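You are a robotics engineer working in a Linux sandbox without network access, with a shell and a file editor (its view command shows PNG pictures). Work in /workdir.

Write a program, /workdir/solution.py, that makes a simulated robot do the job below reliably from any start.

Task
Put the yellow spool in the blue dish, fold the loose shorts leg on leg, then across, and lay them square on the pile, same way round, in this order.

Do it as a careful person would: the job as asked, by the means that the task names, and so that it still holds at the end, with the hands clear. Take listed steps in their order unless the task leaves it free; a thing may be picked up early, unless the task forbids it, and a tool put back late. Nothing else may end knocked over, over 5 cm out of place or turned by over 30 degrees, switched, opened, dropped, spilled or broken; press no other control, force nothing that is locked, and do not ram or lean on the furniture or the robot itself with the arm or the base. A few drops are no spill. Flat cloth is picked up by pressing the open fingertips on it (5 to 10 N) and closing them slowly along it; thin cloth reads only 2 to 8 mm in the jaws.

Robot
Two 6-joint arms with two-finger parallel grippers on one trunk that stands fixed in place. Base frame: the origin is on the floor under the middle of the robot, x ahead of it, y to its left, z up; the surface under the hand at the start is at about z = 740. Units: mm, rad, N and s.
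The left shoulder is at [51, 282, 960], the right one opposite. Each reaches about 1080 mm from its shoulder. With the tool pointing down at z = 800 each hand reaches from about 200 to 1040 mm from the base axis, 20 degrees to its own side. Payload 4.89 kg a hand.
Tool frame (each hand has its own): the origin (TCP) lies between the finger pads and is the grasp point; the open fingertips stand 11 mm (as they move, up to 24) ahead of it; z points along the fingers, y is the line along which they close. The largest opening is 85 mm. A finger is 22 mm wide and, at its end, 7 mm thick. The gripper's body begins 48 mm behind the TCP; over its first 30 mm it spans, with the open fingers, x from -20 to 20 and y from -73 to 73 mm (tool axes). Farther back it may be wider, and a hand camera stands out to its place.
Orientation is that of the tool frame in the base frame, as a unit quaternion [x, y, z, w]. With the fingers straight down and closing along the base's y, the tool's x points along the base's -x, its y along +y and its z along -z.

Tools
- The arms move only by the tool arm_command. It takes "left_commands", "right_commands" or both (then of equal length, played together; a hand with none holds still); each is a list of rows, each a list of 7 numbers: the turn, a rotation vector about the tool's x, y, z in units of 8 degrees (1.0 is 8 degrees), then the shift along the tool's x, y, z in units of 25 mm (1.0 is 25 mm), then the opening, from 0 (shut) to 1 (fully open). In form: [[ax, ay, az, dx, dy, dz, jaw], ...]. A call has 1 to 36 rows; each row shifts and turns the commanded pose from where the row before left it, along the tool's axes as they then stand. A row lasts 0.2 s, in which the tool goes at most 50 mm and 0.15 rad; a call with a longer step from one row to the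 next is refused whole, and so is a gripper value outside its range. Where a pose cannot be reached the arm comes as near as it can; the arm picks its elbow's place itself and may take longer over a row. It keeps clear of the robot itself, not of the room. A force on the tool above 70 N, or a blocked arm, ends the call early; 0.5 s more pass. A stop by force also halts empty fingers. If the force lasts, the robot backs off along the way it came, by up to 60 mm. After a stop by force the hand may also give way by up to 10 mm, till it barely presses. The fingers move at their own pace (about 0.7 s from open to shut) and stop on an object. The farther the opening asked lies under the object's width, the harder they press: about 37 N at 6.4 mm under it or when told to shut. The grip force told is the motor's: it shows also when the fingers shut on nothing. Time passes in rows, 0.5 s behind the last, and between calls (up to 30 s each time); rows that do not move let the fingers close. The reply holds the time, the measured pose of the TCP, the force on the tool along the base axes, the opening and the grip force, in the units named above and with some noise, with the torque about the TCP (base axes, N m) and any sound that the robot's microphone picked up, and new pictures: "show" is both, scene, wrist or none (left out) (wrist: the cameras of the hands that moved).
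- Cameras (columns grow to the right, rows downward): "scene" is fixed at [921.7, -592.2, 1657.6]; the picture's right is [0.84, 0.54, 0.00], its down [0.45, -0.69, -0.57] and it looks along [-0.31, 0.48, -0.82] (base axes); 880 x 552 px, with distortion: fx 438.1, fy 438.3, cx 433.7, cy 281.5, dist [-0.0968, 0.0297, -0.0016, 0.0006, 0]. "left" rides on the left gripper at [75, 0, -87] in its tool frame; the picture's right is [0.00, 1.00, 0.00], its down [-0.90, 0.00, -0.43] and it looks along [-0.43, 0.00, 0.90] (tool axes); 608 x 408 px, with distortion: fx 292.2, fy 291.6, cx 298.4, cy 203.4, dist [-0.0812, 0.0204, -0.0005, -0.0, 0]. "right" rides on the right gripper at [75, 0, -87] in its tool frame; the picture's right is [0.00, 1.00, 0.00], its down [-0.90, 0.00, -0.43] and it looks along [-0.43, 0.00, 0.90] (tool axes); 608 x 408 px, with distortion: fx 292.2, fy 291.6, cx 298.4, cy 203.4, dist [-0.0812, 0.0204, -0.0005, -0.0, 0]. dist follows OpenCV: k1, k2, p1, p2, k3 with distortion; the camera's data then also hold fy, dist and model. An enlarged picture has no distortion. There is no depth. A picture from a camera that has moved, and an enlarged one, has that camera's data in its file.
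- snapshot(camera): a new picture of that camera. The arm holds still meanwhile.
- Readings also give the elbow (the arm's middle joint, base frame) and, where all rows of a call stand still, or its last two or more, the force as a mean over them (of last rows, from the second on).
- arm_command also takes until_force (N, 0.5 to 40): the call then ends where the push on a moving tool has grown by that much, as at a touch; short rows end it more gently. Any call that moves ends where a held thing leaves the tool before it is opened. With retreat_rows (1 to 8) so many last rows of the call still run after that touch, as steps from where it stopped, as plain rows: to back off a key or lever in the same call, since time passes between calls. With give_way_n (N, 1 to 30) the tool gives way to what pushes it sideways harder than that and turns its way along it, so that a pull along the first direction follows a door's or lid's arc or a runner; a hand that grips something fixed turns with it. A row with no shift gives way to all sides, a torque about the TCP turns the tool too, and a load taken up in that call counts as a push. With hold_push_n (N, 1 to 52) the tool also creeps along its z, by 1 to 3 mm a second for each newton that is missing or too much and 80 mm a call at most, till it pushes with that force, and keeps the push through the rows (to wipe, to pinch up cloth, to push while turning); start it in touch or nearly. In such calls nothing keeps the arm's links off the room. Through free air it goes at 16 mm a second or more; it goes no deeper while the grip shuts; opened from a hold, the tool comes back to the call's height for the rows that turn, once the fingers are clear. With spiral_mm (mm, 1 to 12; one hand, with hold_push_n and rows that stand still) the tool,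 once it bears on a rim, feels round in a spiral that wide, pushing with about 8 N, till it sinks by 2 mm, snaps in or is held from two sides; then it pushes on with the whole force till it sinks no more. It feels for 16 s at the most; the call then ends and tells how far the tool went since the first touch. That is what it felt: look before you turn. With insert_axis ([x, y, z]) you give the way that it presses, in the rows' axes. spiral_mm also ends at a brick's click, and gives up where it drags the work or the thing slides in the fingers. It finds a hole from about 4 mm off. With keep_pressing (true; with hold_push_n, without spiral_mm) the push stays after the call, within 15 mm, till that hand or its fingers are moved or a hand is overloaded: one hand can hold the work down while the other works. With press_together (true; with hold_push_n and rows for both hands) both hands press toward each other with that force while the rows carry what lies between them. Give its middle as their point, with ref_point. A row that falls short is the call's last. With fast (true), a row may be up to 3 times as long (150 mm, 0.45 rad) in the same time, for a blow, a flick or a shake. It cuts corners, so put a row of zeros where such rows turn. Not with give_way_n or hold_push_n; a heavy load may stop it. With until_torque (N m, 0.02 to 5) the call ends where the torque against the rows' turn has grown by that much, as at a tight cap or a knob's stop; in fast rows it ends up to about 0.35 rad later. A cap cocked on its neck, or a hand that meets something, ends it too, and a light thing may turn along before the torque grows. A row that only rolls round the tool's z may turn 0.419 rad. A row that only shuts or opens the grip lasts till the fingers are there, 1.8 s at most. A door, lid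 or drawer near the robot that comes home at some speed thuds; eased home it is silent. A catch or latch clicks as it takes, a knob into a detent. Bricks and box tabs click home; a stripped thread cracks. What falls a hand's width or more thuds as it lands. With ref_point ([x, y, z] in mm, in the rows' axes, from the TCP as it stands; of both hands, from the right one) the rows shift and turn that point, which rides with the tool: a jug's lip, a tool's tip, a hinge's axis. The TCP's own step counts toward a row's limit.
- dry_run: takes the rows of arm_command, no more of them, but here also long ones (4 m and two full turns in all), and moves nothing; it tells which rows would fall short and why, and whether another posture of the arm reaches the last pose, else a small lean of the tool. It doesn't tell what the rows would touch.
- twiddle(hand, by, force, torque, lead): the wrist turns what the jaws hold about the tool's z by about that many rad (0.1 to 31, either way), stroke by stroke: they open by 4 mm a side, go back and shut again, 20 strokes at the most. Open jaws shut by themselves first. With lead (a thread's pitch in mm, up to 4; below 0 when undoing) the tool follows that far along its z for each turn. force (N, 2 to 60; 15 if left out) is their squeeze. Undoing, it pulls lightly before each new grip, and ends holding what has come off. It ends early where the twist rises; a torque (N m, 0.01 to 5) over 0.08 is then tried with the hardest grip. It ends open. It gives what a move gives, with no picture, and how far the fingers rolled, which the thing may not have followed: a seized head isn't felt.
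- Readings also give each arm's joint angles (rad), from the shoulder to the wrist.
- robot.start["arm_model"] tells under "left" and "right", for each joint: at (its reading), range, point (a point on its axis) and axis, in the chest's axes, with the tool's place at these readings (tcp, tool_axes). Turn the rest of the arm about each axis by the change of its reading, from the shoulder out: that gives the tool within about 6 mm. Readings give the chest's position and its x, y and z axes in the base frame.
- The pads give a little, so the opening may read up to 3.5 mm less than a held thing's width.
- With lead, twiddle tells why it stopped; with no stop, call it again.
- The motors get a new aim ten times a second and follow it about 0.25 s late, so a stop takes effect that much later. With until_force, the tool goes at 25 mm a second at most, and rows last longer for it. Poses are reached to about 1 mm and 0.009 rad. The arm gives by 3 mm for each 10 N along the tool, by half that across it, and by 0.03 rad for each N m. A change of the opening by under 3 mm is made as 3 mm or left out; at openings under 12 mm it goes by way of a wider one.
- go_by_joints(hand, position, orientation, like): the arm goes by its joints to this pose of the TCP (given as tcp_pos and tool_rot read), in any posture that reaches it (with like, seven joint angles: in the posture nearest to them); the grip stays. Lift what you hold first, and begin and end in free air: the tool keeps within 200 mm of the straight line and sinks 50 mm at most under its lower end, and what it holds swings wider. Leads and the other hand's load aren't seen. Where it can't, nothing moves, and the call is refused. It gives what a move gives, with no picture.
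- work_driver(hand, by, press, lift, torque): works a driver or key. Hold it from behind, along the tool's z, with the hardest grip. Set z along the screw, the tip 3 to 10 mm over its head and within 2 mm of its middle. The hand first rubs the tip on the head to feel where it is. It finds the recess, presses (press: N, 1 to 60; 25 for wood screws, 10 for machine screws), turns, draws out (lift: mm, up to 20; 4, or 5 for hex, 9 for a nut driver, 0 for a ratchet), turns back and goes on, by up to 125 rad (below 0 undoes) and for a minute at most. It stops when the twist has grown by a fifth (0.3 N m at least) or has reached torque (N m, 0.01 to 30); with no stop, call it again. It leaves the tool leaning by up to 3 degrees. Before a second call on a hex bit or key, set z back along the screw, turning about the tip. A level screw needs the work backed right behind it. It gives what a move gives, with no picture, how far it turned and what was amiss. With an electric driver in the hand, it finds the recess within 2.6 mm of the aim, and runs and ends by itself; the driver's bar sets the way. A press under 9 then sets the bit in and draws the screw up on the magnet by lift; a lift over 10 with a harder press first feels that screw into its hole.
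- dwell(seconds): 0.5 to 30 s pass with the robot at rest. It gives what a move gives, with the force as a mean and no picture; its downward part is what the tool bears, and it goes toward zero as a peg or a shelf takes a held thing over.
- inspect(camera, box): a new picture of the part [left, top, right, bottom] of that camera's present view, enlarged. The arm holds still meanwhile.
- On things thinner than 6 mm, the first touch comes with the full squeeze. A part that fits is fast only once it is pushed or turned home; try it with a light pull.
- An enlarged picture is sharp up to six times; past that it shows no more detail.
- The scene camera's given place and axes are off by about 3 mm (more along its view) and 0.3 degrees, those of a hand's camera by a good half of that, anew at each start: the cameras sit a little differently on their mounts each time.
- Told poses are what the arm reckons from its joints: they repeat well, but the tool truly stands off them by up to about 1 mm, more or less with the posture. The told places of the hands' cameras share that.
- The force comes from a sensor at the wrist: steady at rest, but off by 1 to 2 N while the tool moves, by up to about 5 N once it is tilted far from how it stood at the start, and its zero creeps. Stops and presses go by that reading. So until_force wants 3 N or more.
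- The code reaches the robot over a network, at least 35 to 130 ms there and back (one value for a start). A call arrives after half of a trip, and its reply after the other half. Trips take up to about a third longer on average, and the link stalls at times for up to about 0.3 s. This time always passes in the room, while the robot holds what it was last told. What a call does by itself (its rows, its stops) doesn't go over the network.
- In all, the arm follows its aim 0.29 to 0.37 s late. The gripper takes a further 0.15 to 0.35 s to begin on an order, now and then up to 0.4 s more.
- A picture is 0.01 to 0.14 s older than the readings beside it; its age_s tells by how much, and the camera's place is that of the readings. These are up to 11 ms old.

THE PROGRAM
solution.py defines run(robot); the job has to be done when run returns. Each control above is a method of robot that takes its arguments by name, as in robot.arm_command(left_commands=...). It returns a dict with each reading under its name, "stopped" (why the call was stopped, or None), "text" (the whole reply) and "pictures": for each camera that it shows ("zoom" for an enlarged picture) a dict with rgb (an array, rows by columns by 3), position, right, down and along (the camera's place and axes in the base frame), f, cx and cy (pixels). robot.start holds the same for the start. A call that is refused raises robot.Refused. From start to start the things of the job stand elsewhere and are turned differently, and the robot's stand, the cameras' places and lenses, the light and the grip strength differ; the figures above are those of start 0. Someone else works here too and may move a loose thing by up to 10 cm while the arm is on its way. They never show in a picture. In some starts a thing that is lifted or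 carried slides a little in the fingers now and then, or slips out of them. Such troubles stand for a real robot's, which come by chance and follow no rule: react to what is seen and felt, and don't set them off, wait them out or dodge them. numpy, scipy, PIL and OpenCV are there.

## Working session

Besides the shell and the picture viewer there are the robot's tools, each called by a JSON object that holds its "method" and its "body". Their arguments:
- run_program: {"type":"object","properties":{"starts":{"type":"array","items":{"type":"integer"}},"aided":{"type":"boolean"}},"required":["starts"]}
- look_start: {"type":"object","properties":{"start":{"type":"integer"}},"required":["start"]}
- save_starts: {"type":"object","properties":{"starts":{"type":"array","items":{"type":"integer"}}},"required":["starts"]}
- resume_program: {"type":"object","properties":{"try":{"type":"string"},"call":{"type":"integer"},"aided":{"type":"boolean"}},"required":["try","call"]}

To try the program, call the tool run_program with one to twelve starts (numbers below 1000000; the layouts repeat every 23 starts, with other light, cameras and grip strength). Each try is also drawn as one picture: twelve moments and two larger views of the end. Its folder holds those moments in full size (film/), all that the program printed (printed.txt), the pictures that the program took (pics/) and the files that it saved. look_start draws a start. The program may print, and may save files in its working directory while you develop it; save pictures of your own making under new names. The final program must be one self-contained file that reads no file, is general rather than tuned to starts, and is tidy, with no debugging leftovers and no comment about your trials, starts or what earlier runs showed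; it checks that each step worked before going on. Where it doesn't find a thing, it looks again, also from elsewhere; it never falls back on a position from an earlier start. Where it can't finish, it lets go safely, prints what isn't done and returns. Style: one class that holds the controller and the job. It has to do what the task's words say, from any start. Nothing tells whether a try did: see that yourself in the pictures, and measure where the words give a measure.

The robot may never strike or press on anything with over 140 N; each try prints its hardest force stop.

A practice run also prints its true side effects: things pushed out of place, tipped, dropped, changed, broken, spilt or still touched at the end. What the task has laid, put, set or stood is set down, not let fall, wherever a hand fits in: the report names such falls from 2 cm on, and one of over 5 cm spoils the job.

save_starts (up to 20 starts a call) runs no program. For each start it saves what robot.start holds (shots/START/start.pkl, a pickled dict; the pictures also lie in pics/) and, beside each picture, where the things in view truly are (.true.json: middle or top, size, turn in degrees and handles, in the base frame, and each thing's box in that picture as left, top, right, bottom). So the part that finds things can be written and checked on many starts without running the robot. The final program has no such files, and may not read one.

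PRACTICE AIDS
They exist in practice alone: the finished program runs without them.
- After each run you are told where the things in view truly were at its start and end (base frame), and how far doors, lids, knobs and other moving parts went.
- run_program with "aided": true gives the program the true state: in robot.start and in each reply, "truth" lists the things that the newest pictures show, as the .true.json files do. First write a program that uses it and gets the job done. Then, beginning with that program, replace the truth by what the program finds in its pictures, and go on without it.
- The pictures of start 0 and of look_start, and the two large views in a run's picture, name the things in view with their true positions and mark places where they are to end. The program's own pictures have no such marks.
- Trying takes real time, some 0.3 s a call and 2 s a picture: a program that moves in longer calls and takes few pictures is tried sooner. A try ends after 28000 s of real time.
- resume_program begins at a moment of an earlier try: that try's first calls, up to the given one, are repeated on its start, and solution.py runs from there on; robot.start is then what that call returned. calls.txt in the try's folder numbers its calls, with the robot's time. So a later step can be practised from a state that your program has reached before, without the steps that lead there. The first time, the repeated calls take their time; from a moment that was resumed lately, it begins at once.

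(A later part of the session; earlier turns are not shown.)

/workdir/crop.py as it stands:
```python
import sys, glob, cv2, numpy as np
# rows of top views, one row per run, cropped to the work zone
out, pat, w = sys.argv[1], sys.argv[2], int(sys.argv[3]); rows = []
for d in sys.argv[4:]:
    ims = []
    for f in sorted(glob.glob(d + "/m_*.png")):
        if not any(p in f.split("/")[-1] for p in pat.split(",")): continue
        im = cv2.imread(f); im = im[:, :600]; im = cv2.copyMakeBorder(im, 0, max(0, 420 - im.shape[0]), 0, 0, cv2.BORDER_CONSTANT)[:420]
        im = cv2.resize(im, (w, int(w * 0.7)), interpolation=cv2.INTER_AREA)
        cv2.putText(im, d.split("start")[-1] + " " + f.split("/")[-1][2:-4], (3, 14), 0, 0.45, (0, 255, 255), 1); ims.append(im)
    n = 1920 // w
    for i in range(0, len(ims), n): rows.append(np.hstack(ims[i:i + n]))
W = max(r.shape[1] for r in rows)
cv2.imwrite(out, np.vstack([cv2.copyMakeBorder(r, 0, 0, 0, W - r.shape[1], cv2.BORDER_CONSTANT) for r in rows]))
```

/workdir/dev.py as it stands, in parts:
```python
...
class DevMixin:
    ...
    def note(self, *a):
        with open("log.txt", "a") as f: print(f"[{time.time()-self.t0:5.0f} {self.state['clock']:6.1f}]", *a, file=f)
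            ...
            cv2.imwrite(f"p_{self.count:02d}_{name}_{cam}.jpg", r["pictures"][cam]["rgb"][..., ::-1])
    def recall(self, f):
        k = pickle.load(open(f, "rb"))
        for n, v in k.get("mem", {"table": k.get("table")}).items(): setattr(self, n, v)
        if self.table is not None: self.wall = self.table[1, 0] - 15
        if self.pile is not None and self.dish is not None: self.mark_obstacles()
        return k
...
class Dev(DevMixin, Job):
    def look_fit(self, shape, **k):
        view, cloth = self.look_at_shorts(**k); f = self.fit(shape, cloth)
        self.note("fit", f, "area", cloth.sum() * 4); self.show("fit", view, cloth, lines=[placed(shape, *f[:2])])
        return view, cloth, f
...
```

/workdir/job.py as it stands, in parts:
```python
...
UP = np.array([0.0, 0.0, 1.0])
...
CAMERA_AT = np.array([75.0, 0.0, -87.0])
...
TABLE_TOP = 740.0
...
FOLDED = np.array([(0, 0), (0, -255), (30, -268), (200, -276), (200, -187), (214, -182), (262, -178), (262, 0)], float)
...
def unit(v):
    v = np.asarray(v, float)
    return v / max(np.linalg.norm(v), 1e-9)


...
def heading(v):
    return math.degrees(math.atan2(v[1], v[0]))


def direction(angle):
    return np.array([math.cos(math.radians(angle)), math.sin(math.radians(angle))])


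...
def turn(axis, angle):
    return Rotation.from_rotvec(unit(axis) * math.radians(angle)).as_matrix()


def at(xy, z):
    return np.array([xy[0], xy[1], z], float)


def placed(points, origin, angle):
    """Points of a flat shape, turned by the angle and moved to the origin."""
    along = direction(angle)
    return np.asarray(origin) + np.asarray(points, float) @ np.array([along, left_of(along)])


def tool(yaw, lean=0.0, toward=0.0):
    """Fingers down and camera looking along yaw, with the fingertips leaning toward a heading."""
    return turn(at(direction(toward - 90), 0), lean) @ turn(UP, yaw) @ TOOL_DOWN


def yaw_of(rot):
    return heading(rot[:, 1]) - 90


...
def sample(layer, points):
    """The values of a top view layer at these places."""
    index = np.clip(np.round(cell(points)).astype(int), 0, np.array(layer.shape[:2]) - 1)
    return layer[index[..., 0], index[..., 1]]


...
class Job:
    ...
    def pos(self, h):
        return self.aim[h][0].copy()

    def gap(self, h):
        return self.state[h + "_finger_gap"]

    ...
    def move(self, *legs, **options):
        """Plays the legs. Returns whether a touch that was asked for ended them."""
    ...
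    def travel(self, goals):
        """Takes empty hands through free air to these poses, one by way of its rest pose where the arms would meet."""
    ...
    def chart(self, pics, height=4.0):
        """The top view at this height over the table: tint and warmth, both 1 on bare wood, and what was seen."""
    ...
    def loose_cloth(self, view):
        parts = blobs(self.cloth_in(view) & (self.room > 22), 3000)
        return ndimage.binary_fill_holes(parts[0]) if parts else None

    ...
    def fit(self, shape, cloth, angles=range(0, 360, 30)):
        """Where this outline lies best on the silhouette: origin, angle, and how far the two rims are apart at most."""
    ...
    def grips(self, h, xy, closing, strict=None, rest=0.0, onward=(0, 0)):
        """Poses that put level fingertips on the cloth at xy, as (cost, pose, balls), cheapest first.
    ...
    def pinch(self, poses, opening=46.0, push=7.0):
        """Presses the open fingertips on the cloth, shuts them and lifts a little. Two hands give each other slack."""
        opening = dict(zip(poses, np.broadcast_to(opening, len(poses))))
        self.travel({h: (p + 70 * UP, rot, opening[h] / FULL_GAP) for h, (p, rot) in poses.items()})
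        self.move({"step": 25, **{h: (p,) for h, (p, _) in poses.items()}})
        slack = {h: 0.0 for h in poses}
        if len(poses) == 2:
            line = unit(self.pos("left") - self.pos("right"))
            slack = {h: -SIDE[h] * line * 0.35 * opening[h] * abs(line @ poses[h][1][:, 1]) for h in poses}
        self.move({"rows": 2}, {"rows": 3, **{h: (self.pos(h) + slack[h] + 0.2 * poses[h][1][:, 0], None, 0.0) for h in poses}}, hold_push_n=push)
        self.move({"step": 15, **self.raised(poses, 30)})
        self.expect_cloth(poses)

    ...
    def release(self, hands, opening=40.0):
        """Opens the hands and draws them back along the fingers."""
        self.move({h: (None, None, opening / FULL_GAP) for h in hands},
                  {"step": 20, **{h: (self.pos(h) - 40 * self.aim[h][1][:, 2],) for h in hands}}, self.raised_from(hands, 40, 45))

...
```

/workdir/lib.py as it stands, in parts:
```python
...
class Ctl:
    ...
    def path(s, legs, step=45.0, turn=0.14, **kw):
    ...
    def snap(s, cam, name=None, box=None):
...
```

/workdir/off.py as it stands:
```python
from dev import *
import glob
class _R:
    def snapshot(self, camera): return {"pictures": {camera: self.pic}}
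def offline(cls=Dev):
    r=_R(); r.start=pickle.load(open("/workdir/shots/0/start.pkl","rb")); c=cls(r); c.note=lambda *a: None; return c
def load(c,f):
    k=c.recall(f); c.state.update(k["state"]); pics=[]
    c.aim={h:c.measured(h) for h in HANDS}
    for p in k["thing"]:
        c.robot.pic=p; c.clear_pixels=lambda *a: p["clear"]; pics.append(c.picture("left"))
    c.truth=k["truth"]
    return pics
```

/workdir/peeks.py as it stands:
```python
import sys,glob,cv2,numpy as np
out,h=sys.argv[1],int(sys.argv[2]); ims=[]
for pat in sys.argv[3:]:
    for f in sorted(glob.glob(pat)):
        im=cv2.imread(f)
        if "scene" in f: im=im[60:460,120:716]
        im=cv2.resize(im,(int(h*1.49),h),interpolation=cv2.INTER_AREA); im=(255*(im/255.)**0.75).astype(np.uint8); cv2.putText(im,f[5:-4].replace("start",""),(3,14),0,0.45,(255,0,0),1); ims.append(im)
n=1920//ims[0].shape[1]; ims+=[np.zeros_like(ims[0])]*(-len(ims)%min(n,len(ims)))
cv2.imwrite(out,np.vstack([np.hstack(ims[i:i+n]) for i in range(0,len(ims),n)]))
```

View /workdir/v/s.jpg

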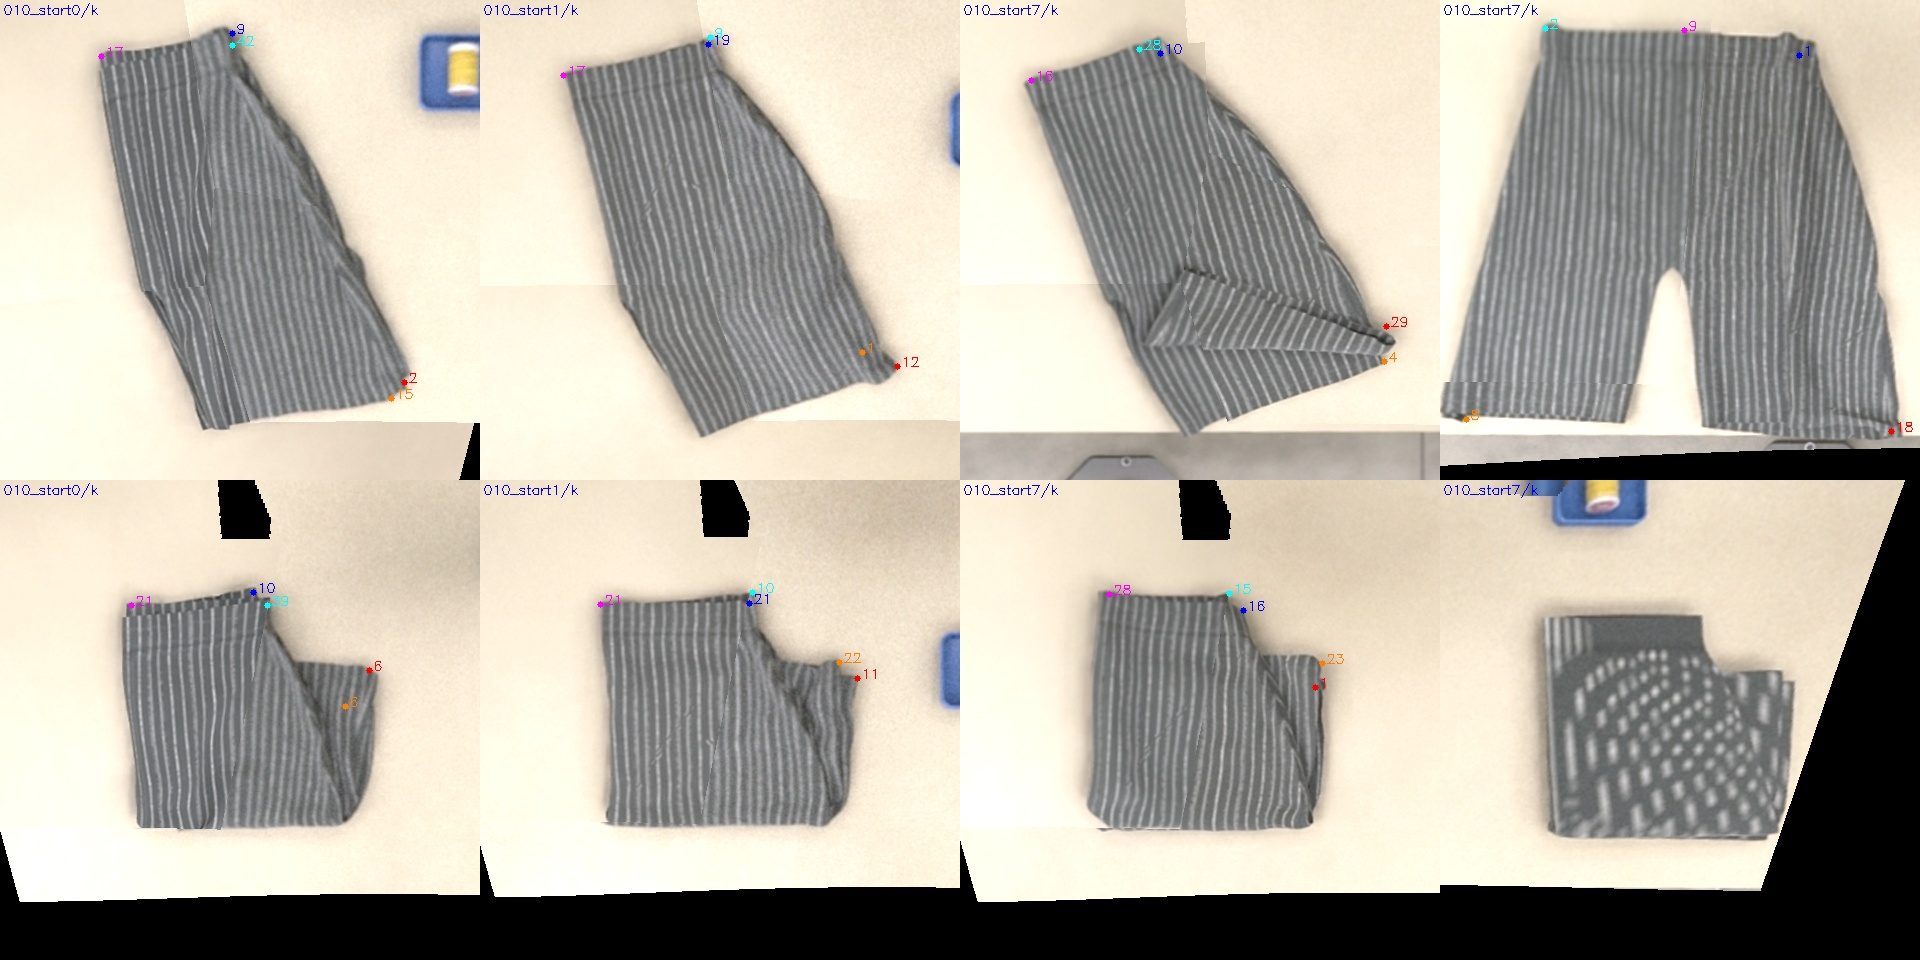

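```bash
cd /workdir && grep -B6 -A3 "ERROR" runs/010_start6/log.txt | grep -v "truth\|kept" | cut -c1-220; echo; grep -B4 -A2 "ERROR" runs/010_start10/log.txt | grep -v "truth\|kept"| cut -c1-220; grep "hold_push\|truth tail" runs/010_start10/log.txt | cut -c1-200;  python3 crop.py v/s.jpg tail 320 runs/010_start{0,6,8,10}; for n in 0 1 7; do grep -n "" runs/010_start$n/calls.txt | sed -n '100,110p' | cut -c1-60; echo; done
```

```text
[ 1187  120.3] fit (array([816.8,  40.8]), 179.03361691894125, np.float64(146.13747862828876)) area 144128
[ 1188  120.3] edges [('seam', np.float64(1.07), [[402.0, -239.0], [848.0, -72.0]], (476, 0.03, np.float64(0.9), 17, 102, 87))]
[ 1198  127.2]  cmd 12  L[414, 373, 834] g45.9 F[0.1, -0.1, -0.7] R[827, -69, 836] g46.8 F[-0.4, 0.3, 0.1] miss 3  
[ 1207  128.6]  cmd 3  L[414, 373, 765] g45.9 F[0.2, -0.3, -0.1] R[826, -69, 766] g46.8 F[-0.8, 0.5, 0.1] miss 3  
[ 1228  130.3]  cmd 5 {'hold_push_n': 7.0} L[415, 372, 765] g3.7 F[-0.7, -0.4, 1.9] R[824, -65, 766] g27.6 F[-2.2, 0.7, 4.3] miss 6 stopped in row 5 (left hand): the force on the tool passed its limit at 70 N (the readin
[ 1228  130.3] ERROR stopped in row 5 (left hand): the force on the tool passed its limit at 70 N (the readings are from after the stop); the commanded pose is now the measured one
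[ 1259  133.0]  cmd 3  R[824, -66, 858] g51.5 F[-0.6, 0.2, 0.0] miss 2  
[ 1300  136.8]  cmd 14  R[430, -520, 1137] g51.5 F[0.0, 1.0, -0.1] miss 3  
[ 1318  139.0]  cmd 4  L[414, 372, 849] g40.3 F[-0.2, 0.7, -0.7] miss 2  

[ 2672  334.4] edges [('seam', np.float64(1.07), [[353.0, -318.0], [788.0, -143.0]], (469, 0.03, np.float64(0.87), 16, 136, 82))]
[ 2677  339.4]  cmd 12  L[366, 317, 837] g46.4 F[0.0, 0.2, 0.6] R[767, -144, 836] g46.0 F[0.4, 0.0, 0.9] miss 5  
[ 2680  340.7]  cmd 3  L[366, 317, 767] g46.4 F[0.2, 0.4, 0.8] R[766, -145, 766] g46.0 F[0.1, -0.1, 1.0] miss 6  
[ 2690  342.7]  cmd 5 {'hold_push_n': 7.0} L[369, 314, 765] g3.1 F[-1.0, 0.2, 1.0] R[761, -137, 766] g17.2 F[0.8, 0.0, 2.2] miss 7 stopped in row 5 (left hand): the force on the tool passed its limit at 70 N (the reading
[ 2690  342.7] ERROR stopped in row 5 (left hand): the force on the tool passed its limit at 70 N (the readings are from after the stop); the commanded pose is now the measured one
[ 2700  344.4]  cmd 3  R[760, -137, 859] g51.1 F[-0.2, 0.5, 0.5] miss 1  
[ 2719  347.9]  cmd 13  R[429, -520, 1138] g51.1 F[0.1, -0.1, 0.1] miss 3  
[  502   60.7] truth tail [[503.0, 154.0, 741.0], [467.0, 351.0, 791.0], [422.0, 411.0, 741.0], [504.0, 116.0, 769.0]] [392.0, 264.0, 749.0] 0.26 938.0
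[  664   67.8]  cmd 5 {'hold_push_n': 7.0} R[498, 133, 769] g6.0 F[0.6, 1.7, 7.5] miss 3  
[  819   78.1] truth tail [[508.0, -390.0, 1013.0], [672.0, -12.0, 747.0], [487.0, -370.0, 753.0], [529.0, -391.0, 1053.0]] [510.0, -387.0, 933.0] 0.27 1080.0
[  912   86.4]  cmd 5 {'hold_push_n': 7.0} L[648, -13, 767] g3.1 F[-0.1, -1.1, 6.1] miss 2  
[ 1177  119.4]  cmd 5 {'hold_push_n': 7.0} L[366, 296, 767] g4.0 F[-0.6, 0.2, 6.5] miss 5  
[ 1306  128.5] truth tail [[406.0, -48.0, 741.0], [503.0, 464.0, 904.0], [559.0, 134.0, 742.0], [411.0, -119.0, 748.0]] [456.0, 9.0, 742.0] 0.36 930.0
[ 1494  142.1]  cmd 5 {'hold_push_n': 7.0} R[424, -103, 767] g7.9 F[-1.2, -0.5, 7.5] miss 2  
[ 1591  152.0] truth tail [[547.0, -382.0, 1017.0], [566.0, 53.0, 753.0], [526.0, -371.0, 742.0], [532.0, -388.0, 1069.0]] [546.0, -388.0, 916.0] 0.33 1081.0
[ 1695  164.8]  cmd 5 {'hold_push_n': 7.0} L[555, 32, 767] g5.2 F[-0.5, -0.7, 5.8] miss 1  
[ 1972  202.0]  cmd 5 {'hold_push_n': 7.0} L[376, 283, 764] g5.2 F[0.9, -1.5, 6.9] miss 2  
[ 2029  211.0] truth tail [[424.0, -105.0, 742.0], [481.0, 451.0, 921.0], [566.0, 107.0, 742.0], [381.0, -131.0, 748.0]] [460.0, -14.0, 742.0] 0.35 941.0
[ 2090  222.0]  cmd 5 {'hold_push_n': 7.0} R[393, -124, 764] g6.5 F[-3.5, 1.3, 6.9] miss 5  
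[ 2154  232.5] truth tail [[562.0, -405.0, 1021.0], [587.0, 44.0, 743.0], [514.0, -385.0, 746.0], [539.0, -388.0, 1064.0]] [545.0, -395.0, 920.0] 0.33 1082.0
[ 2219  245.1]  cmd 5 {'hold_push_n': 7.0} L[581, 26, 767] g6.0 F[-1.8, 1.1, 7.6] miss 1  
[ 2377  283.6]  cmd 5 {'hold_push_n': 7.0} L[383, 304, 767] g7.2 F[0.4, 0.0, 3.3] miss 2  
[ 2429  292.6] truth tail [[443.0, -91.0, 742.0], [490.0, 451.0, 932.0], [610.0, 110.0, 745.0], [380.0, -122.0, 741.0]] [490.0, -8.0, 741.0] 0.36 932.0
[ 2467  299.0]  cmd 5 {'hold_push_n': 7.0} R[395, -104, 767] g8.8 F[0.4, 2.9, 9.1] miss 5  
[ 2527  308.7] truth tail [[495.0, -255.0, 742.0], [562.0, 62.0, 754.0], [544.0, -325.0, 745.0], [524.0, -389.0, 1053.0]] [564.0, -392.0, 900.0] 0.33 1079.0
[ 2572  316.1]  cmd 5 {'hold_push_n': 7.0} L[551, 42, 767] g5.5 F[0.4, -0.7, 6.9] miss 1  
[ 2690  342.7]  cmd 5 {'hold_push_n': 7.0} L[369, 314, 765] g3.1 F[-1.0, 0.2, 1.0] R[761, -137, 766] g17.2 F[0.8, 0.0, 2.2] miss 7 stopped in row 5 (left hand): the force on the tool passed its limit 
100:100 184.1 s snapshot
101:101 184.1 s snapshot
102:102 187.5 s arm_command
103:103 190.1 s arm_command
104:104 193.2 s arm_command
105:105 193.3 s snapshot
106:106 193.3 s snapshot
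107:107 196.4 s arm_command
108:108 199.4 s arm_command
109:109 200.7 s arm_command
110:110 208.7 s arm_command

100:100 184.7 s snapshot
101:101 184.8 s snapshot
102:102 188.0 s arm_command
103:103 191.4 s arm_command
104:104 194.5 s arm_command
105:105 194.6 s snapshot
106:106 194.7 s snapshot
107:107 197.7 s arm_command
108:108 200.6 s arm_command
109:109 201.9 s arm_command
110:110 205.4 s arm_command

100:100 208.1 s arm_command
101:101 208.1 s snapshot
102:102 208.2 s snapshot
103:103 208.3 s snapshot
104:104 211.6 s arm_command
105:105 213.9 s arm_command
106:106 217.9 s arm_command
107:107 218.0 s snapshot
108:108 218.1 s snapshot
109:109 222.1 s arm_command
110:110 225.1 s arm_command
```

View /workdir/v/s.jpg

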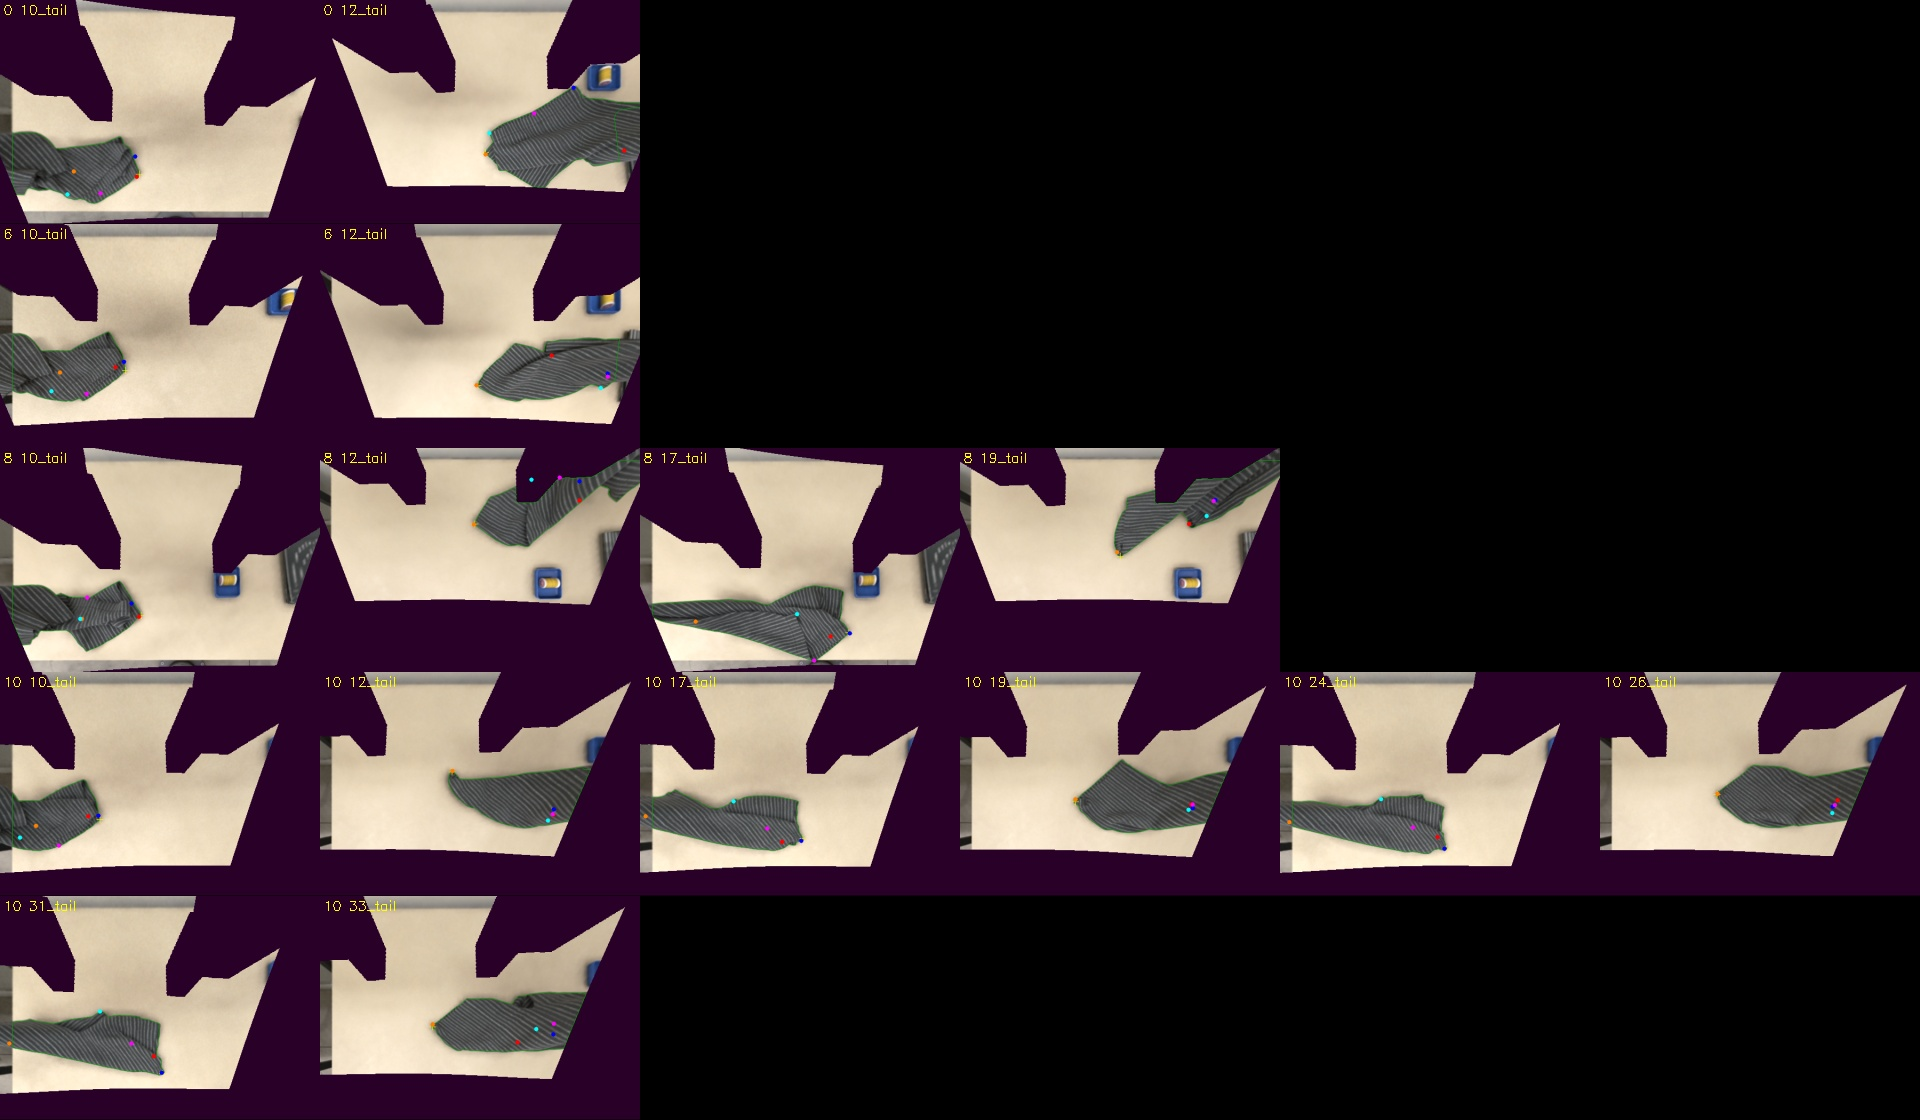

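```bash
cd /workdir && python3 - <<'EOF'
s=open("job.py").read()
s=s.replace('''{"rows": 3, **{h: (self.pos(h) + slack[h]''','''{"rows": 6, **{h: (self.pos(h) + slack[h]''')
open("job.py","w").write(s)
s=open("dev.py").read()
s=s.replace("    def recall(self, f):",'''    def snap(self, name, cam="left"):
        r = self.robot.snapshot(camera=cam); self.count += 1
        cv2.imwrite(f"p_{self.count:02d}_{name}_{cam}.jpg", r["pictures"][cam]["rgb"][..., ::-1])
    def eye(self, h, eye, target):
        eye = np.array(eye, float); ray = unit(np.array(target, float) - eye); side = unit(np.cross(ray, UP)) * -1
        rot = np.column_stack([np.cross(side, ray), side, ray]) @ turn([0, 1, 0], 10)
        if rot[2, 0] < 0: rot = np.column_stack([np.cross(-side, ray), -side, ray]) @ turn([0, 1, 0], 10)
        return eye - rot @ CAMERA_AT, rot, 1.0
    def recall(self, f):''')
open("dev.py","w").write(s)
EOF
cat > solution.py <<'EOF'
import sys, os, glob
sys.path.insert(0, "/workdir")
from off import *
def run(robot):
    j = Dev(robot)
    n = int(os.getcwd().split("start")[-1].split("_")[0])
    f = f"/workdir/runs/010_start{n}/k_34_look.pkl"
    c = offline(); pics = load(c, f); cloth = c.loose_cloth(c.chart(pics)); o, a, _ = c.fit(FOLDED, cloth); j.recall(f)
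    h = "right"; ahead = direction(a)
    line = placed([(u, -125) for u in np.arange(-60, 100, 1.0)], o, a)
    spot = line[sample(cloth, line)][0] + 26 * ahead
    _, (p, rot), _ = j.grips(h, spot, a, rest=8)[0]
    j.travel({"left": j.eye("left", (430, 400, 1000), (600, 0, 860))})
    j.pinch({h: (p, rot)}, 75); j.snap("pinched")
    j.move({h: (at(spot + 60 * ahead, TABLE_TOP + 150),), "step": 30}); j.snap("half")
    j.move({h: (at(spot + 150 * ahead, TABLE_TOP + 330),), "step": 30}); j.snap("hung"); j.snap("hung", h)
    yaw = yaw_of(rot)
    if n == 1:
        s = spot + 200 * ahead; way = -ahead
    else:
        s = spot - 50 * ahead; way = ahead
    j.move({h: (at(s, TABLE_TOP + 290),), "step": 30}, {"rows": 2})
    j.move({h: (at(s + 150 * way, TABLE_TOP + 150), tool(yaw, 20, heading(-way))), "step": 30}); j.snap("mid")
    j.move({h: (at(s + 300 * way, TABLE_TOP + 50), tool(yaw, 32, heading(-way))), "step": 30}, {h: (at(s + 330 * way, TABLE_TOP + 35),), "step": 30}); j.snap("low")
    j.release([h], j.gap(h) + 20)
    j.shorts_at = s + 200 * way
    j.look_fit(FOLDED, height=480)
EOF
```

```text
(no output)
```

{"method": "resume_program", "body": {"try": "010_start1", "call": 107, "aided": true}}

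```text
start 1: the program ran to its end; ended at 230 s after 20 calls; force stops 0; side effects: none; picture: runs/011_start1/film.png
truly, at the start (base frame, mm): yellow spool middle [432.0, -47.0, 758.0], turned 99.0 degrees; fold dish top [698.0, -320.0, 744.0], turned -90.0 degrees; loose pinstripe shorts middle [459.0, 385.0, 776.0], its own corners (two of the hem, then the upper outer ends) [[408.0, 389.0, 741.0], [432.0, 273.0, 741.0], [543.0, 279.0, 744.0], [541.0, 429.0, 742.0]], the middle of its top edge [491.0, 313.0, 741.0], 17% lying open; blue dish middle [698.0, -320.0, 751.0], turned -90.0 degrees
truly, at the end (base frame, mm): yellow spool middle [698.0, -317.0, 762.0], turned 90.0 degrees; fold dish top [698.0, -320.0, 744.0], turned -90.0 degrees; loose pinstripe shorts middle [518.0, 5.0, 761.0], its own corners (two of the hem, then the upper outer ends) [[568.0, -9.0, 741.0], [599.0, -48.0, 741.0], [662.0, -56.0, 758.0], [636.0, -54.0, 772.0]], the middle of its top edge [654.0, 114.0, 764.0], 22% lying open; blue dish middle [698.0, -320.0, 751.0], turned -90.0 degrees
```

{"method": "resume_program", "body": {"try": "010_start0", "call": 107, "aided": true}}

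```text
start 0: the program crashed; ended at 223 s after 15 calls; force stops 0; side effects: suit shorts is still touched; picture: runs/012_start0/film.png
truly, at the start (base frame, mm): yellow spool middle [540.0, -40.0, 758.0], turned -140.0 degrees; fold dish top [848.0, -370.0, 744.0], turned -90.0 degrees; loose pinstripe shorts middle [645.0, 306.0, 776.0], its own corners (two of the hem, then the upper outer ends) [[594.0, 303.0, 741.0], [634.0, 191.0, 741.0], [743.0, 212.0, 744.0], [721.0, 361.0, 742.0]], the middle of its top edge [686.0, 239.0, 741.0], 17% lying open
truly, at the end (base frame, mm): yellow spool middle [850.0, -367.0, 762.0], turned 90.0 degrees; fold dish top [848.0, -370.0, 744.0], turned -90.0 degrees; loose pinstripe shorts middle [659.0, 14.0, 763.0], its own corners (two of the hem, then the upper outer ends) [[584.0, -114.0, 742.0], [546.0, -128.0, 758.0], [573.0, -33.0, 741.0], [525.0, -14.0, 757.0]], the middle of its top edge [566.0, 74.0, 745.0], 24% lying open; blue dish middle [848.0, -370.0, 751.0], turned -90.0 degrees
Traceback (most recent call last):
  File "solution.py", line 24, in run
    j.move({h: (at(s + 300 * way, TABLE_TOP + 50), tool(yaw, 32, heading(-way))), "step": 30}, {h: (at(s + 330 * way, TABLE_TOP + 35),), "step": 30}); j.snap("low")
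    ~~~~~~^^^^^^^^^^^^^^^^^^^^^^^^^^^^^^^^^^^^^^^^^^^^^^^^^^^^^^^^^^^^^^^^^^^^^^^^^^^^^^^^^^^^^^^^^^^^^^^^^^^^^^^^^^^^^^^^^^^^^^^^^^^^^^^^^^^^^^^^^^^
  File "/workdir/job.py", line 337, in move
    raise RuntimeError(stopped or "a hand fell short")
RuntimeError: a hand fell short
```

```bash
cd /workdir; ls -l --time-style=full-iso runs/011_start1/log.txt runs/012_start0/log.txt; grep cmd runs/01[12]*/log.txt | cut -c15-200; python3 peeks.py v/s.jpg 320 'runs/011_start1/p_*' 'runs/011_start1/m_*fit*' 'runs/012_start0/p_*' 'runs/012_start0/film/*12*'; ls runs/012_start0/film
```

```text
-rw-r--r-- 1 agent agent 1363 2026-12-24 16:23:40.886633245 +0000 runs/011_start1/log.txt
-rw-r--r-- 1 agent agent  736 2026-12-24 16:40:08.180721027 +0000 runs/012_start0/log.txt
1/log.txt:[  840  202.0]  cmd 16  L[459, 332, 913] g85.1 F[-1.4, -3.5, 3.7] miss 2  
1/log.txt:[  844  205.5]  cmd 11  R[540, 2, 844] g75.1 F[0.3, -0.6, 0.6] miss 1  
1/log.txt:[  847  206.8]  cmd 3  R[540, 2, 773] g75.1 F[0.6, 0.2, 1.1] miss 1  
1/log.txt:[  885  211.0]  cmd 8 {'hold_push_n': 7.0} R[541, 2, 772] g9.2 F[-1.9, -1.8, 9.0] miss 2  
1/log.txt:[  895  212.1]  cmd 2  R[541, 2, 799] g8.9 F[1.0, -0.4, -1.6] miss 4  
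1/log.txt:[  908  213.8]  cmd 4  R[600, 2, 887] g8.9 F[-0.7, 0.5, -2.2] miss 4  
1/log.txt:[  926  216.0]  cmd 7  R[690, 2, 1066] g8.9 F[-0.2, -0.6, -2.2] miss 4  
1/log.txt:[  939  217.8]  cmd 5  R[740, 1, 1026] g8.9 F[0.0, -0.6, -1.7] miss 5  
1/log.txt:[  961  220.8]  cmd 7  R[589, 2, 885] g8.9 F[-0.5, 1.2, -0.5] miss 5  
1/log.txt:[  982  223.4]  cmd 9  R[409, 2, 772] g8.9 F[0.8, 0.5, 3.0] miss 3  
1/log.txt:[ 1001  225.6]  cmd 5  R[387, 2, 850] g28.9 F[-0.4, 1.8, -0.4] miss 4  
1/log.txt:[ 1006  229.4]  cmd 16  L[639, 193, 1119] g85.1 F[-0.8, -0.2, -0.6] R[558, -188, 1116] g84.7 F[0.5, -1.1, -0.4] miss 5  
0/log.txt:[  760  200.8]  cmd 16  L[459, 331, 914] g85.3 F[3.2, -2.4, 0.0] miss 1  
0/log.txt:[  764  203.9]  cmd 12  R[542, 3, 845] g76.7 F[-0.4, -0.3, -0.3] miss 1  
0/log.txt:[  767  205.2]  cmd 3  R[542, 4, 775] g76.7 F[-0.4, 0.1, -0.1] miss 2  
0/log.txt:[  803  211.0]  cmd 8 {'hold_push_n': 7.0} R[543, 4, 773] g7.3 F[2.4, 0.6, 10.1] miss 3  
0/log.txt:[  810  212.1]  cmd 2  R[542, 4, 798] g6.8 F[0.1, 0.2, -0.9] miss 6  
0/log.txt:[  822  213.7]  cmd 4  R[601, 4, 884] g6.8 F[0.1, 0.4, -1.5] miss 6  
0/log.txt:[  838  215.9]  cmd 7  R[692, 5, 1063] g6.8 F[-0.7, -0.7, -2.8] miss 7  
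0/log.txt:[  855  218.5]  cmd 9  R[492, 1, 1026] g6.8 F[0.5, -0.4, -2.0] miss 4  
0/log.txt:[  870  220.7]  cmd 7  R[642, 4, 884] g6.8 F[0.3, 0.3, -0.2] miss 6  
0/log.txt:[  885  222.7]  cmd 9  R[747, 5, 812] g6.8 F[-1.2, 0.5, 0.5] miss 83  
00_0s.png
01_12s.png
02_32s.png
03_45s.png
04_61s.png
05_85s.png
06_105s.png
07_123s.png
08_140s.png
09_162s.png
10_201s.png
11_223s.png
```

View /workdir/v/s.jpg

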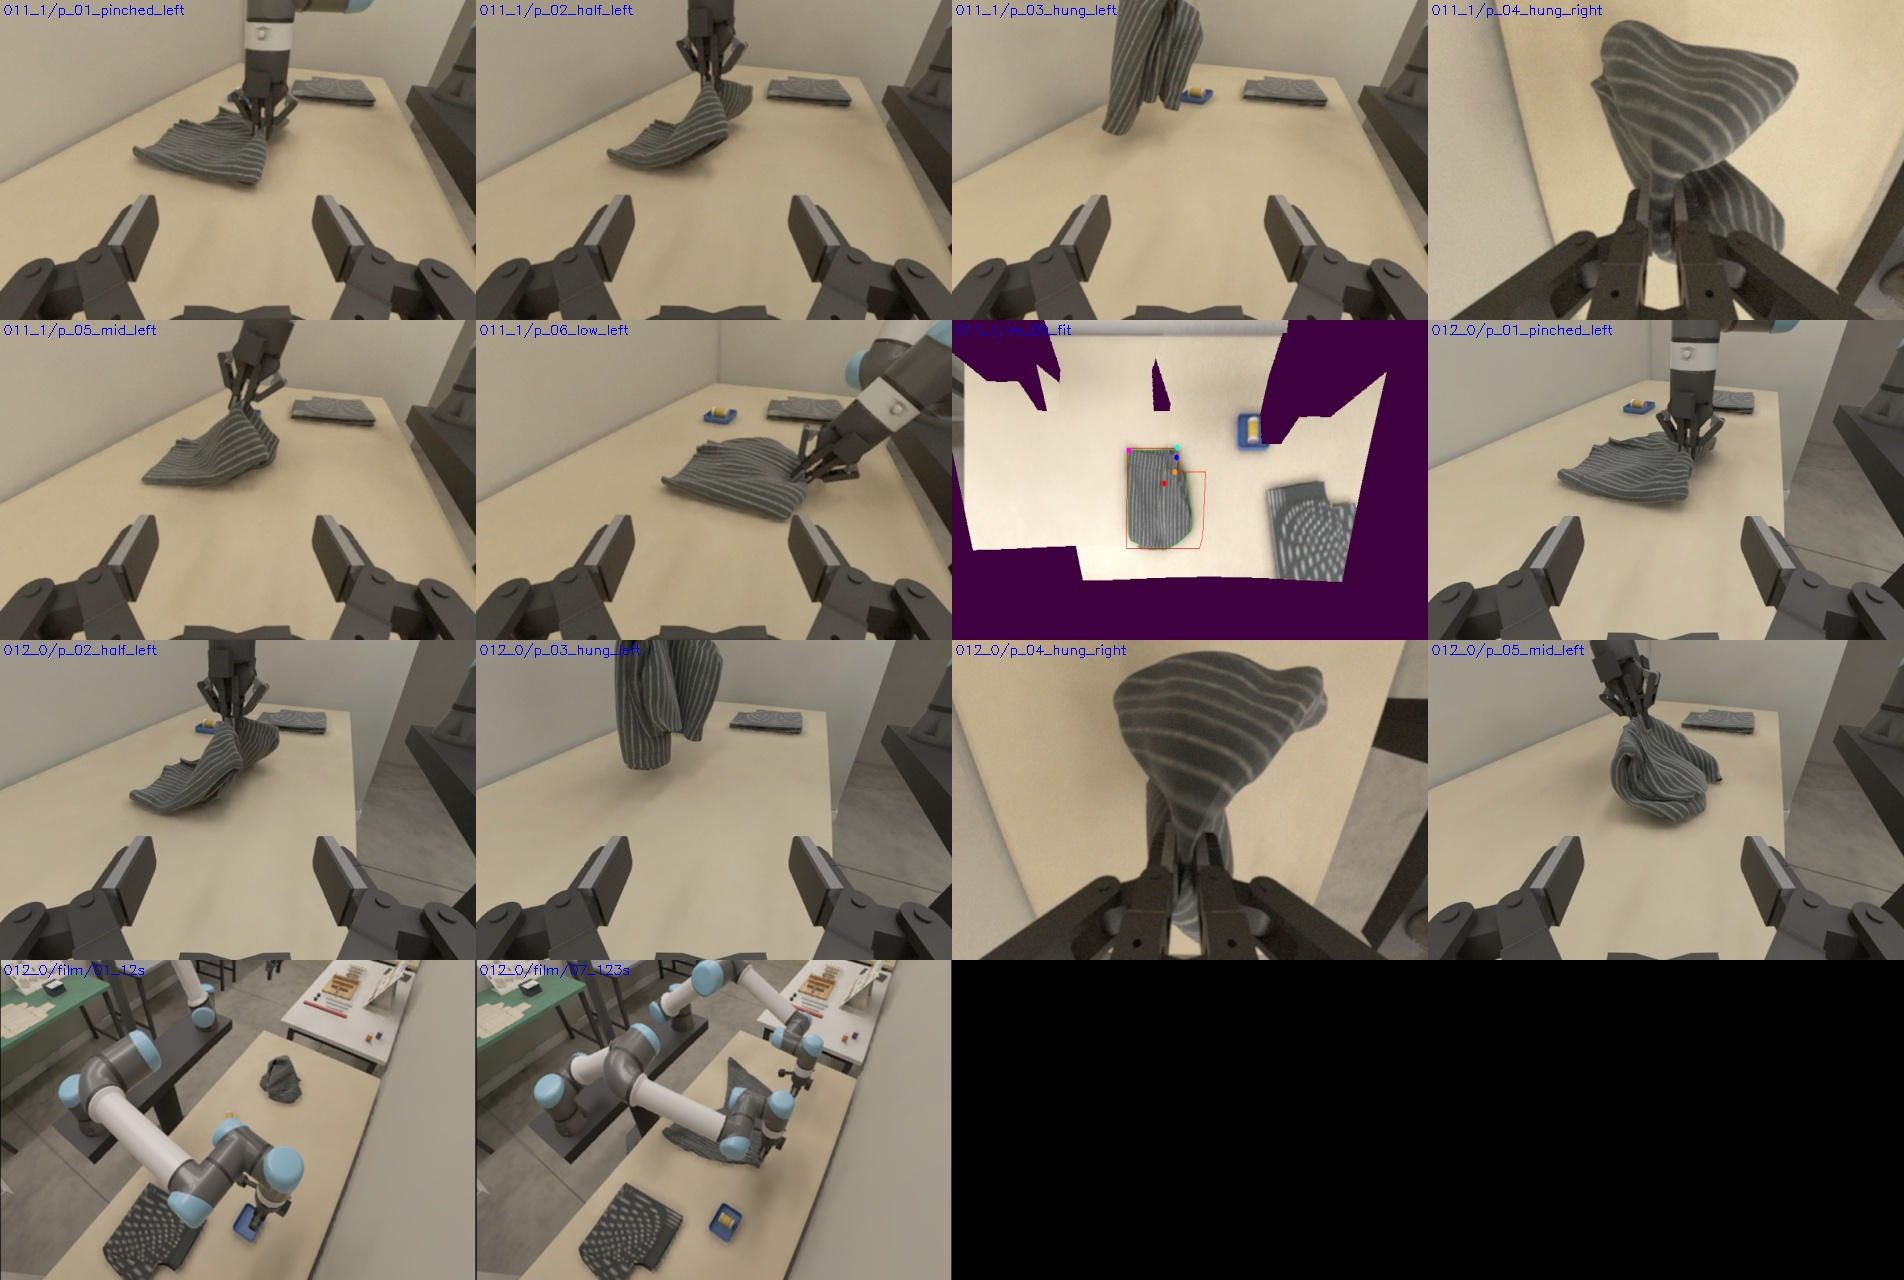

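```bash
cd /workdir && cat > solution.py <<'EOF'
import sys, os, glob
sys.path.insert(0, "/workdir")
from off import *
def run(robot):
    j = Dev(robot)
    q = open("/workdir/queue.txt").read().strip().split("\n"); open("/workdir/queue.txt", "w").write("\n".join(q[1:])); V = eval(q[0]); j.note(V)
    n = int(os.getcwd().split("start")[-1].split("_")[0])
    f = f"/workdir/runs/010_start{n}/k_34_look.pkl"
    c = offline(); pics = load(c, f); cloth = c.loose_cloth(c.chart(pics)); o, a, _ = c.fit(FOLDED, cloth); j.recall(f)
    h = "right"; spot = placed(V["spot"], o, a); back = direction(a + V["back"]); L = V["len"]
    _, (p, rot), _ = j.grips(h, spot, a + V["close"], rest=8)[0]
    j.travel({"left": j.eye("left", V.get("eye", (430, 430, 1030)), (600, 0, 880))})
    j.pinch({h: (p, rot)}, V["open"]); j.snap("pinched")
    j.move({h: (at(spot + 0.2 * L * back, TABLE_TOP + 0.55 * L),), "step": 30}, {h: (at(spot + 0.55 * L * back, TABLE_TOP + L + 50),), "step": 30},
           {h: (at(spot + (L + 30) * back, TABLE_TOP + L + 35),), "step": 30}); j.snap("hung"); j.snap("hung", h)
    yaw = yaw_of(rot); lean = V.get("lean", 32)
    j.move({h: (at(spot + (L / 2 + 15) * back, TABLE_TOP + L / 2 + 15), tool(yaw, 0.6 * lean, heading(back))), "step": 30}); j.snap("mid")
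    j.move({h: (at(spot + 25 * back, TABLE_TOP + 50), tool(yaw, lean, heading(back))), "step": 30}, {h: (at(spot, TABLE_TOP + 35),), "step": 30}); j.snap("low")
    j.release([h], j.gap(h) + 20)
    j.look_fit(FOLDED, height=480)
EOF
cat > queue.txt <<'EOF'
dict(spot=(14,-165), back=12, close=0, open=75, len=270)
dict(spot=(112,-240), back=90, close=90, open=85, len=250, eye=(330,330,1030))
dict(spot=(14,-222), back=42, close=0, open=75, len=330)
EOF
```

```text
(no output)
```

{"method": "resume_program", "body": {"try": "010_start1", "call": 107, "aided": true}}

```text
start 1: the program ran to its end; ended at 228 s after 17 calls; force stops 0; side effects: none; picture: runs/013_start1/film.png
truly, at the start (base frame, mm): yellow spool middle [432.0, -47.0, 758.0], turned 99.0 degrees; fold dish top [698.0, -320.0, 744.0], turned -90.0 degrees; loose pinstripe shorts middle [459.0, 385.0, 776.0], its own corners (two of the hem, then the upper outer ends) [[408.0, 389.0, 741.0], [432.0, 273.0, 741.0], [543.0, 279.0, 744.0], [541.0, 429.0, 742.0]], the middle of its top edge [491.0, 313.0, 741.0], 17% lying open; blue dish middle [698.0, -320.0, 751.0], turned -90.0 degrees
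truly, at the end (base frame, mm): yellow spool middle [698.0, -317.0, 762.0], turned 90.0 degrees; fold dish top [698.0, -320.0, 744.0], turned -90.0 degrees; loose pinstripe shorts middle [645.0, 1.0, 756.0], its own corners (two of the hem, then the upper outer ends) [[700.0, -102.0, 742.0], [736.0, -86.0, 743.0], [779.0, -49.0, 745.0], [764.0, -59.0, 757.0]], the middle of its top edge [789.0, 112.0, 771.0], 26% lying open; blue dish middle [698.0, -320.0, 751.0], turned -90.0 degrees
```

{"method": "resume_program", "body": {"try": "010_start1", "call": 107, "aided": true}}

```text
start 1: the program ran to its end; ended at 230 s after 17 calls; force stops 0; side effects: none; picture: runs/014_start1/film.png
truly, at the start (base frame, mm): yellow spool middle [432.0, -47.0, 758.0], turned 99.0 degrees; fold dish top [698.0, -320.0, 744.0], turned -90.0 degrees; loose pinstripe shorts middle [459.0, 385.0, 776.0], its own corners (two of the hem, then the upper outer ends) [[408.0, 389.0, 741.0], [432.0, 273.0, 741.0], [543.0, 279.0, 744.0], [541.0, 429.0, 742.0]], the middle of its top edge [491.0, 313.0, 741.0], 17% lying open; blue dish middle [698.0, -320.0, 751.0], turned -90.0 degrees
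truly, at the end (base frame, mm): yellow spool middle [698.0, -317.0, 762.0], turned 90.0 degrees; fold dish top [698.0, -320.0, 744.0], turned -90.0 degrees; loose pinstripe shorts middle [611.0, 7.0, 756.0], its own corners (two of the hem, then the upper outer ends) [[470.0, 98.0, 753.0], [699.0, -129.0, 741.0], [792.0, -46.0, 752.0], [644.0, 33.0, 797.0]], the middle of its top edge [745.0, 133.0, 764.0], 29% lying open; blue dish middle [698.0, -320.0, 751.0], turned -90.0 degrees
```

{"method": "resume_program", "body": {"try": "010_start1", "call": 107, "aided": true}}

```text
start 1: the program crashed; ended at 218 s after 7 calls; force stops 0; side effects: suit shorts is still touched; picture: runs/015_start1/film.png
truly, at the start (base frame, mm): yellow spool middle [432.0, -47.0, 758.0], turned 99.0 degrees; fold dish top [698.0, -320.0, 744.0], turned -90.0 degrees; loose pinstripe shorts middle [459.0, 385.0, 776.0], its own corners (two of the hem, then the upper outer ends) [[408.0, 389.0, 741.0], [432.0, 273.0, 741.0], [543.0, 279.0, 744.0], [541.0, 429.0, 742.0]], the middle of its top edge [491.0, 313.0, 741.0], 17% lying open; blue dish middle [698.0, -320.0, 751.0], turned -90.0 degrees
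truly, at the end (base frame, mm): yellow spool middle [698.0, -317.0, 762.0], turned 90.0 degrees; fold dish top [698.0, -320.0, 744.0], turned -90.0 degrees; loose pinstripe shorts middle [723.0, 111.0, 953.0], its own corners (two of the hem, then the upper outer ends) [[693.0, 2.0, 916.0], [718.0, 22.0, 909.0], [710.0, 55.0, 837.0], [729.0, 50.0, 861.0]], the middle of its top edge [798.0, 162.0, 785.0], 10% lying open
Traceback (most recent call last):
  File "solution.py", line 14, in run
    j.move({h: (at(spot + 0.2 * L * back, TABLE_TOP + 0.55 * L),), "step": 30}, {h: (at(spot + 0.55 * L * back, TABLE_TOP + L + 50),), "step": 30},
    ~~~~~~^^^^^^^^^^^^^^^^^^^^^^^^^^^^^^^^^^^^^^^^^^^^^^^^^^^^^^^^^^^^^^^^^^^^^^^^^^^^^^^^^^^^^^^^^^^^^^^^^^^^^^^^^^^^^^^^^^^^^^^^^^^^^^^^^^^^^^^^^
  File "/workdir/job.py", line 337, in move
    raise RuntimeError(stopped or "a hand fell short")
RuntimeError: a hand fell short
```

```bash
cd /workdir; cat > res.sh <<'EOF'
a=""; for d in "$@"; do python3 zoom.py $d/p_99_z.jpg 200 400 "$(ls $d/k_*.pkl | tail -1)"; python3 -c "
import cv2;f='$d/p_99_z.jpg';i=cv2.imread(f);cv2.imwrite(f,cv2.copyMakeBorder(i,0,0,98,98,0))"; a="$a $d/p_*"; done; set -f; python3 peeks.py v/s.jpg ${H:-214} $a
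EOF
bash res.sh runs/01[345]_*; grep -h "hold_push\|fit (" runs/01[345]*/log.txt | cut -c1-150
```

```text
[   45  211.1]  cmd 8 {'hold_push_n': 7.0} R[532, -38, 775] g7.8 F[1.0, -1.5, 9.0] miss 3  
[  150  227.8] fit (array([528.7, 125.7]), -1.4272985884206038, np.float64(46.59558432685355)) area 61172
[   91  213.4]  cmd 8 {'hold_push_n': 7.0} R[630, -112, 772] g6.7 F[1.7, 0.1, 8.1] miss 2  
[  223  229.7] fit (array([ 561.5, -169.4]), 118.99529038114773, np.float64(38.80871384364005)) area 70056
[   65  213.0]  cmd 8 {'hold_push_n': 7.0} R[531, -94, 775] g8.9 F[-1.2, 1.2, 10.2] miss 1  ls: cannot access 'runs/015_start1/k_*.pkl': No such file or directory
Traceback (most recent call last):
  File "/workdir/zoom.py", line 5, in <module>
    f,*ctr=f.split("@"); pics=load(c,glob.glob(f)[0]); mid=np.array([float(x) for x in ctr[0].split(",")]) if ctr else np.r_[c.shorts_at,746]
                                     ~~~~~~~~~~~~^^^
IndexError: list index out of range
[ WARN:0@0.007] global loadsave.cpp:275 findDecoder imread_('runs/015_start1/p_99_z.jpg'): can't open/read file: check file path/integrity
Traceback (most recent call last):
  File "<string>", line 2, in <module>
    import cv2;f='runs/015_start1/p_99_z.jpg';i=cv2.imread(f);cv2.imwrite(f,cv2.copyMakeBorder(i,0,0,98,98,0))
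                                                              ~~~~~~~~~~~^^^^^^^^^^^^^^^^^^^^^^^^^^^^^^^^^^^^^
cv2.error: OpenCV(4.12.0) /io/opencv/modules/imgcodecs/src/loadsave.cpp:1146: error: (-215:Assertion failed) !_img.empty() in function 'imwrite'
```

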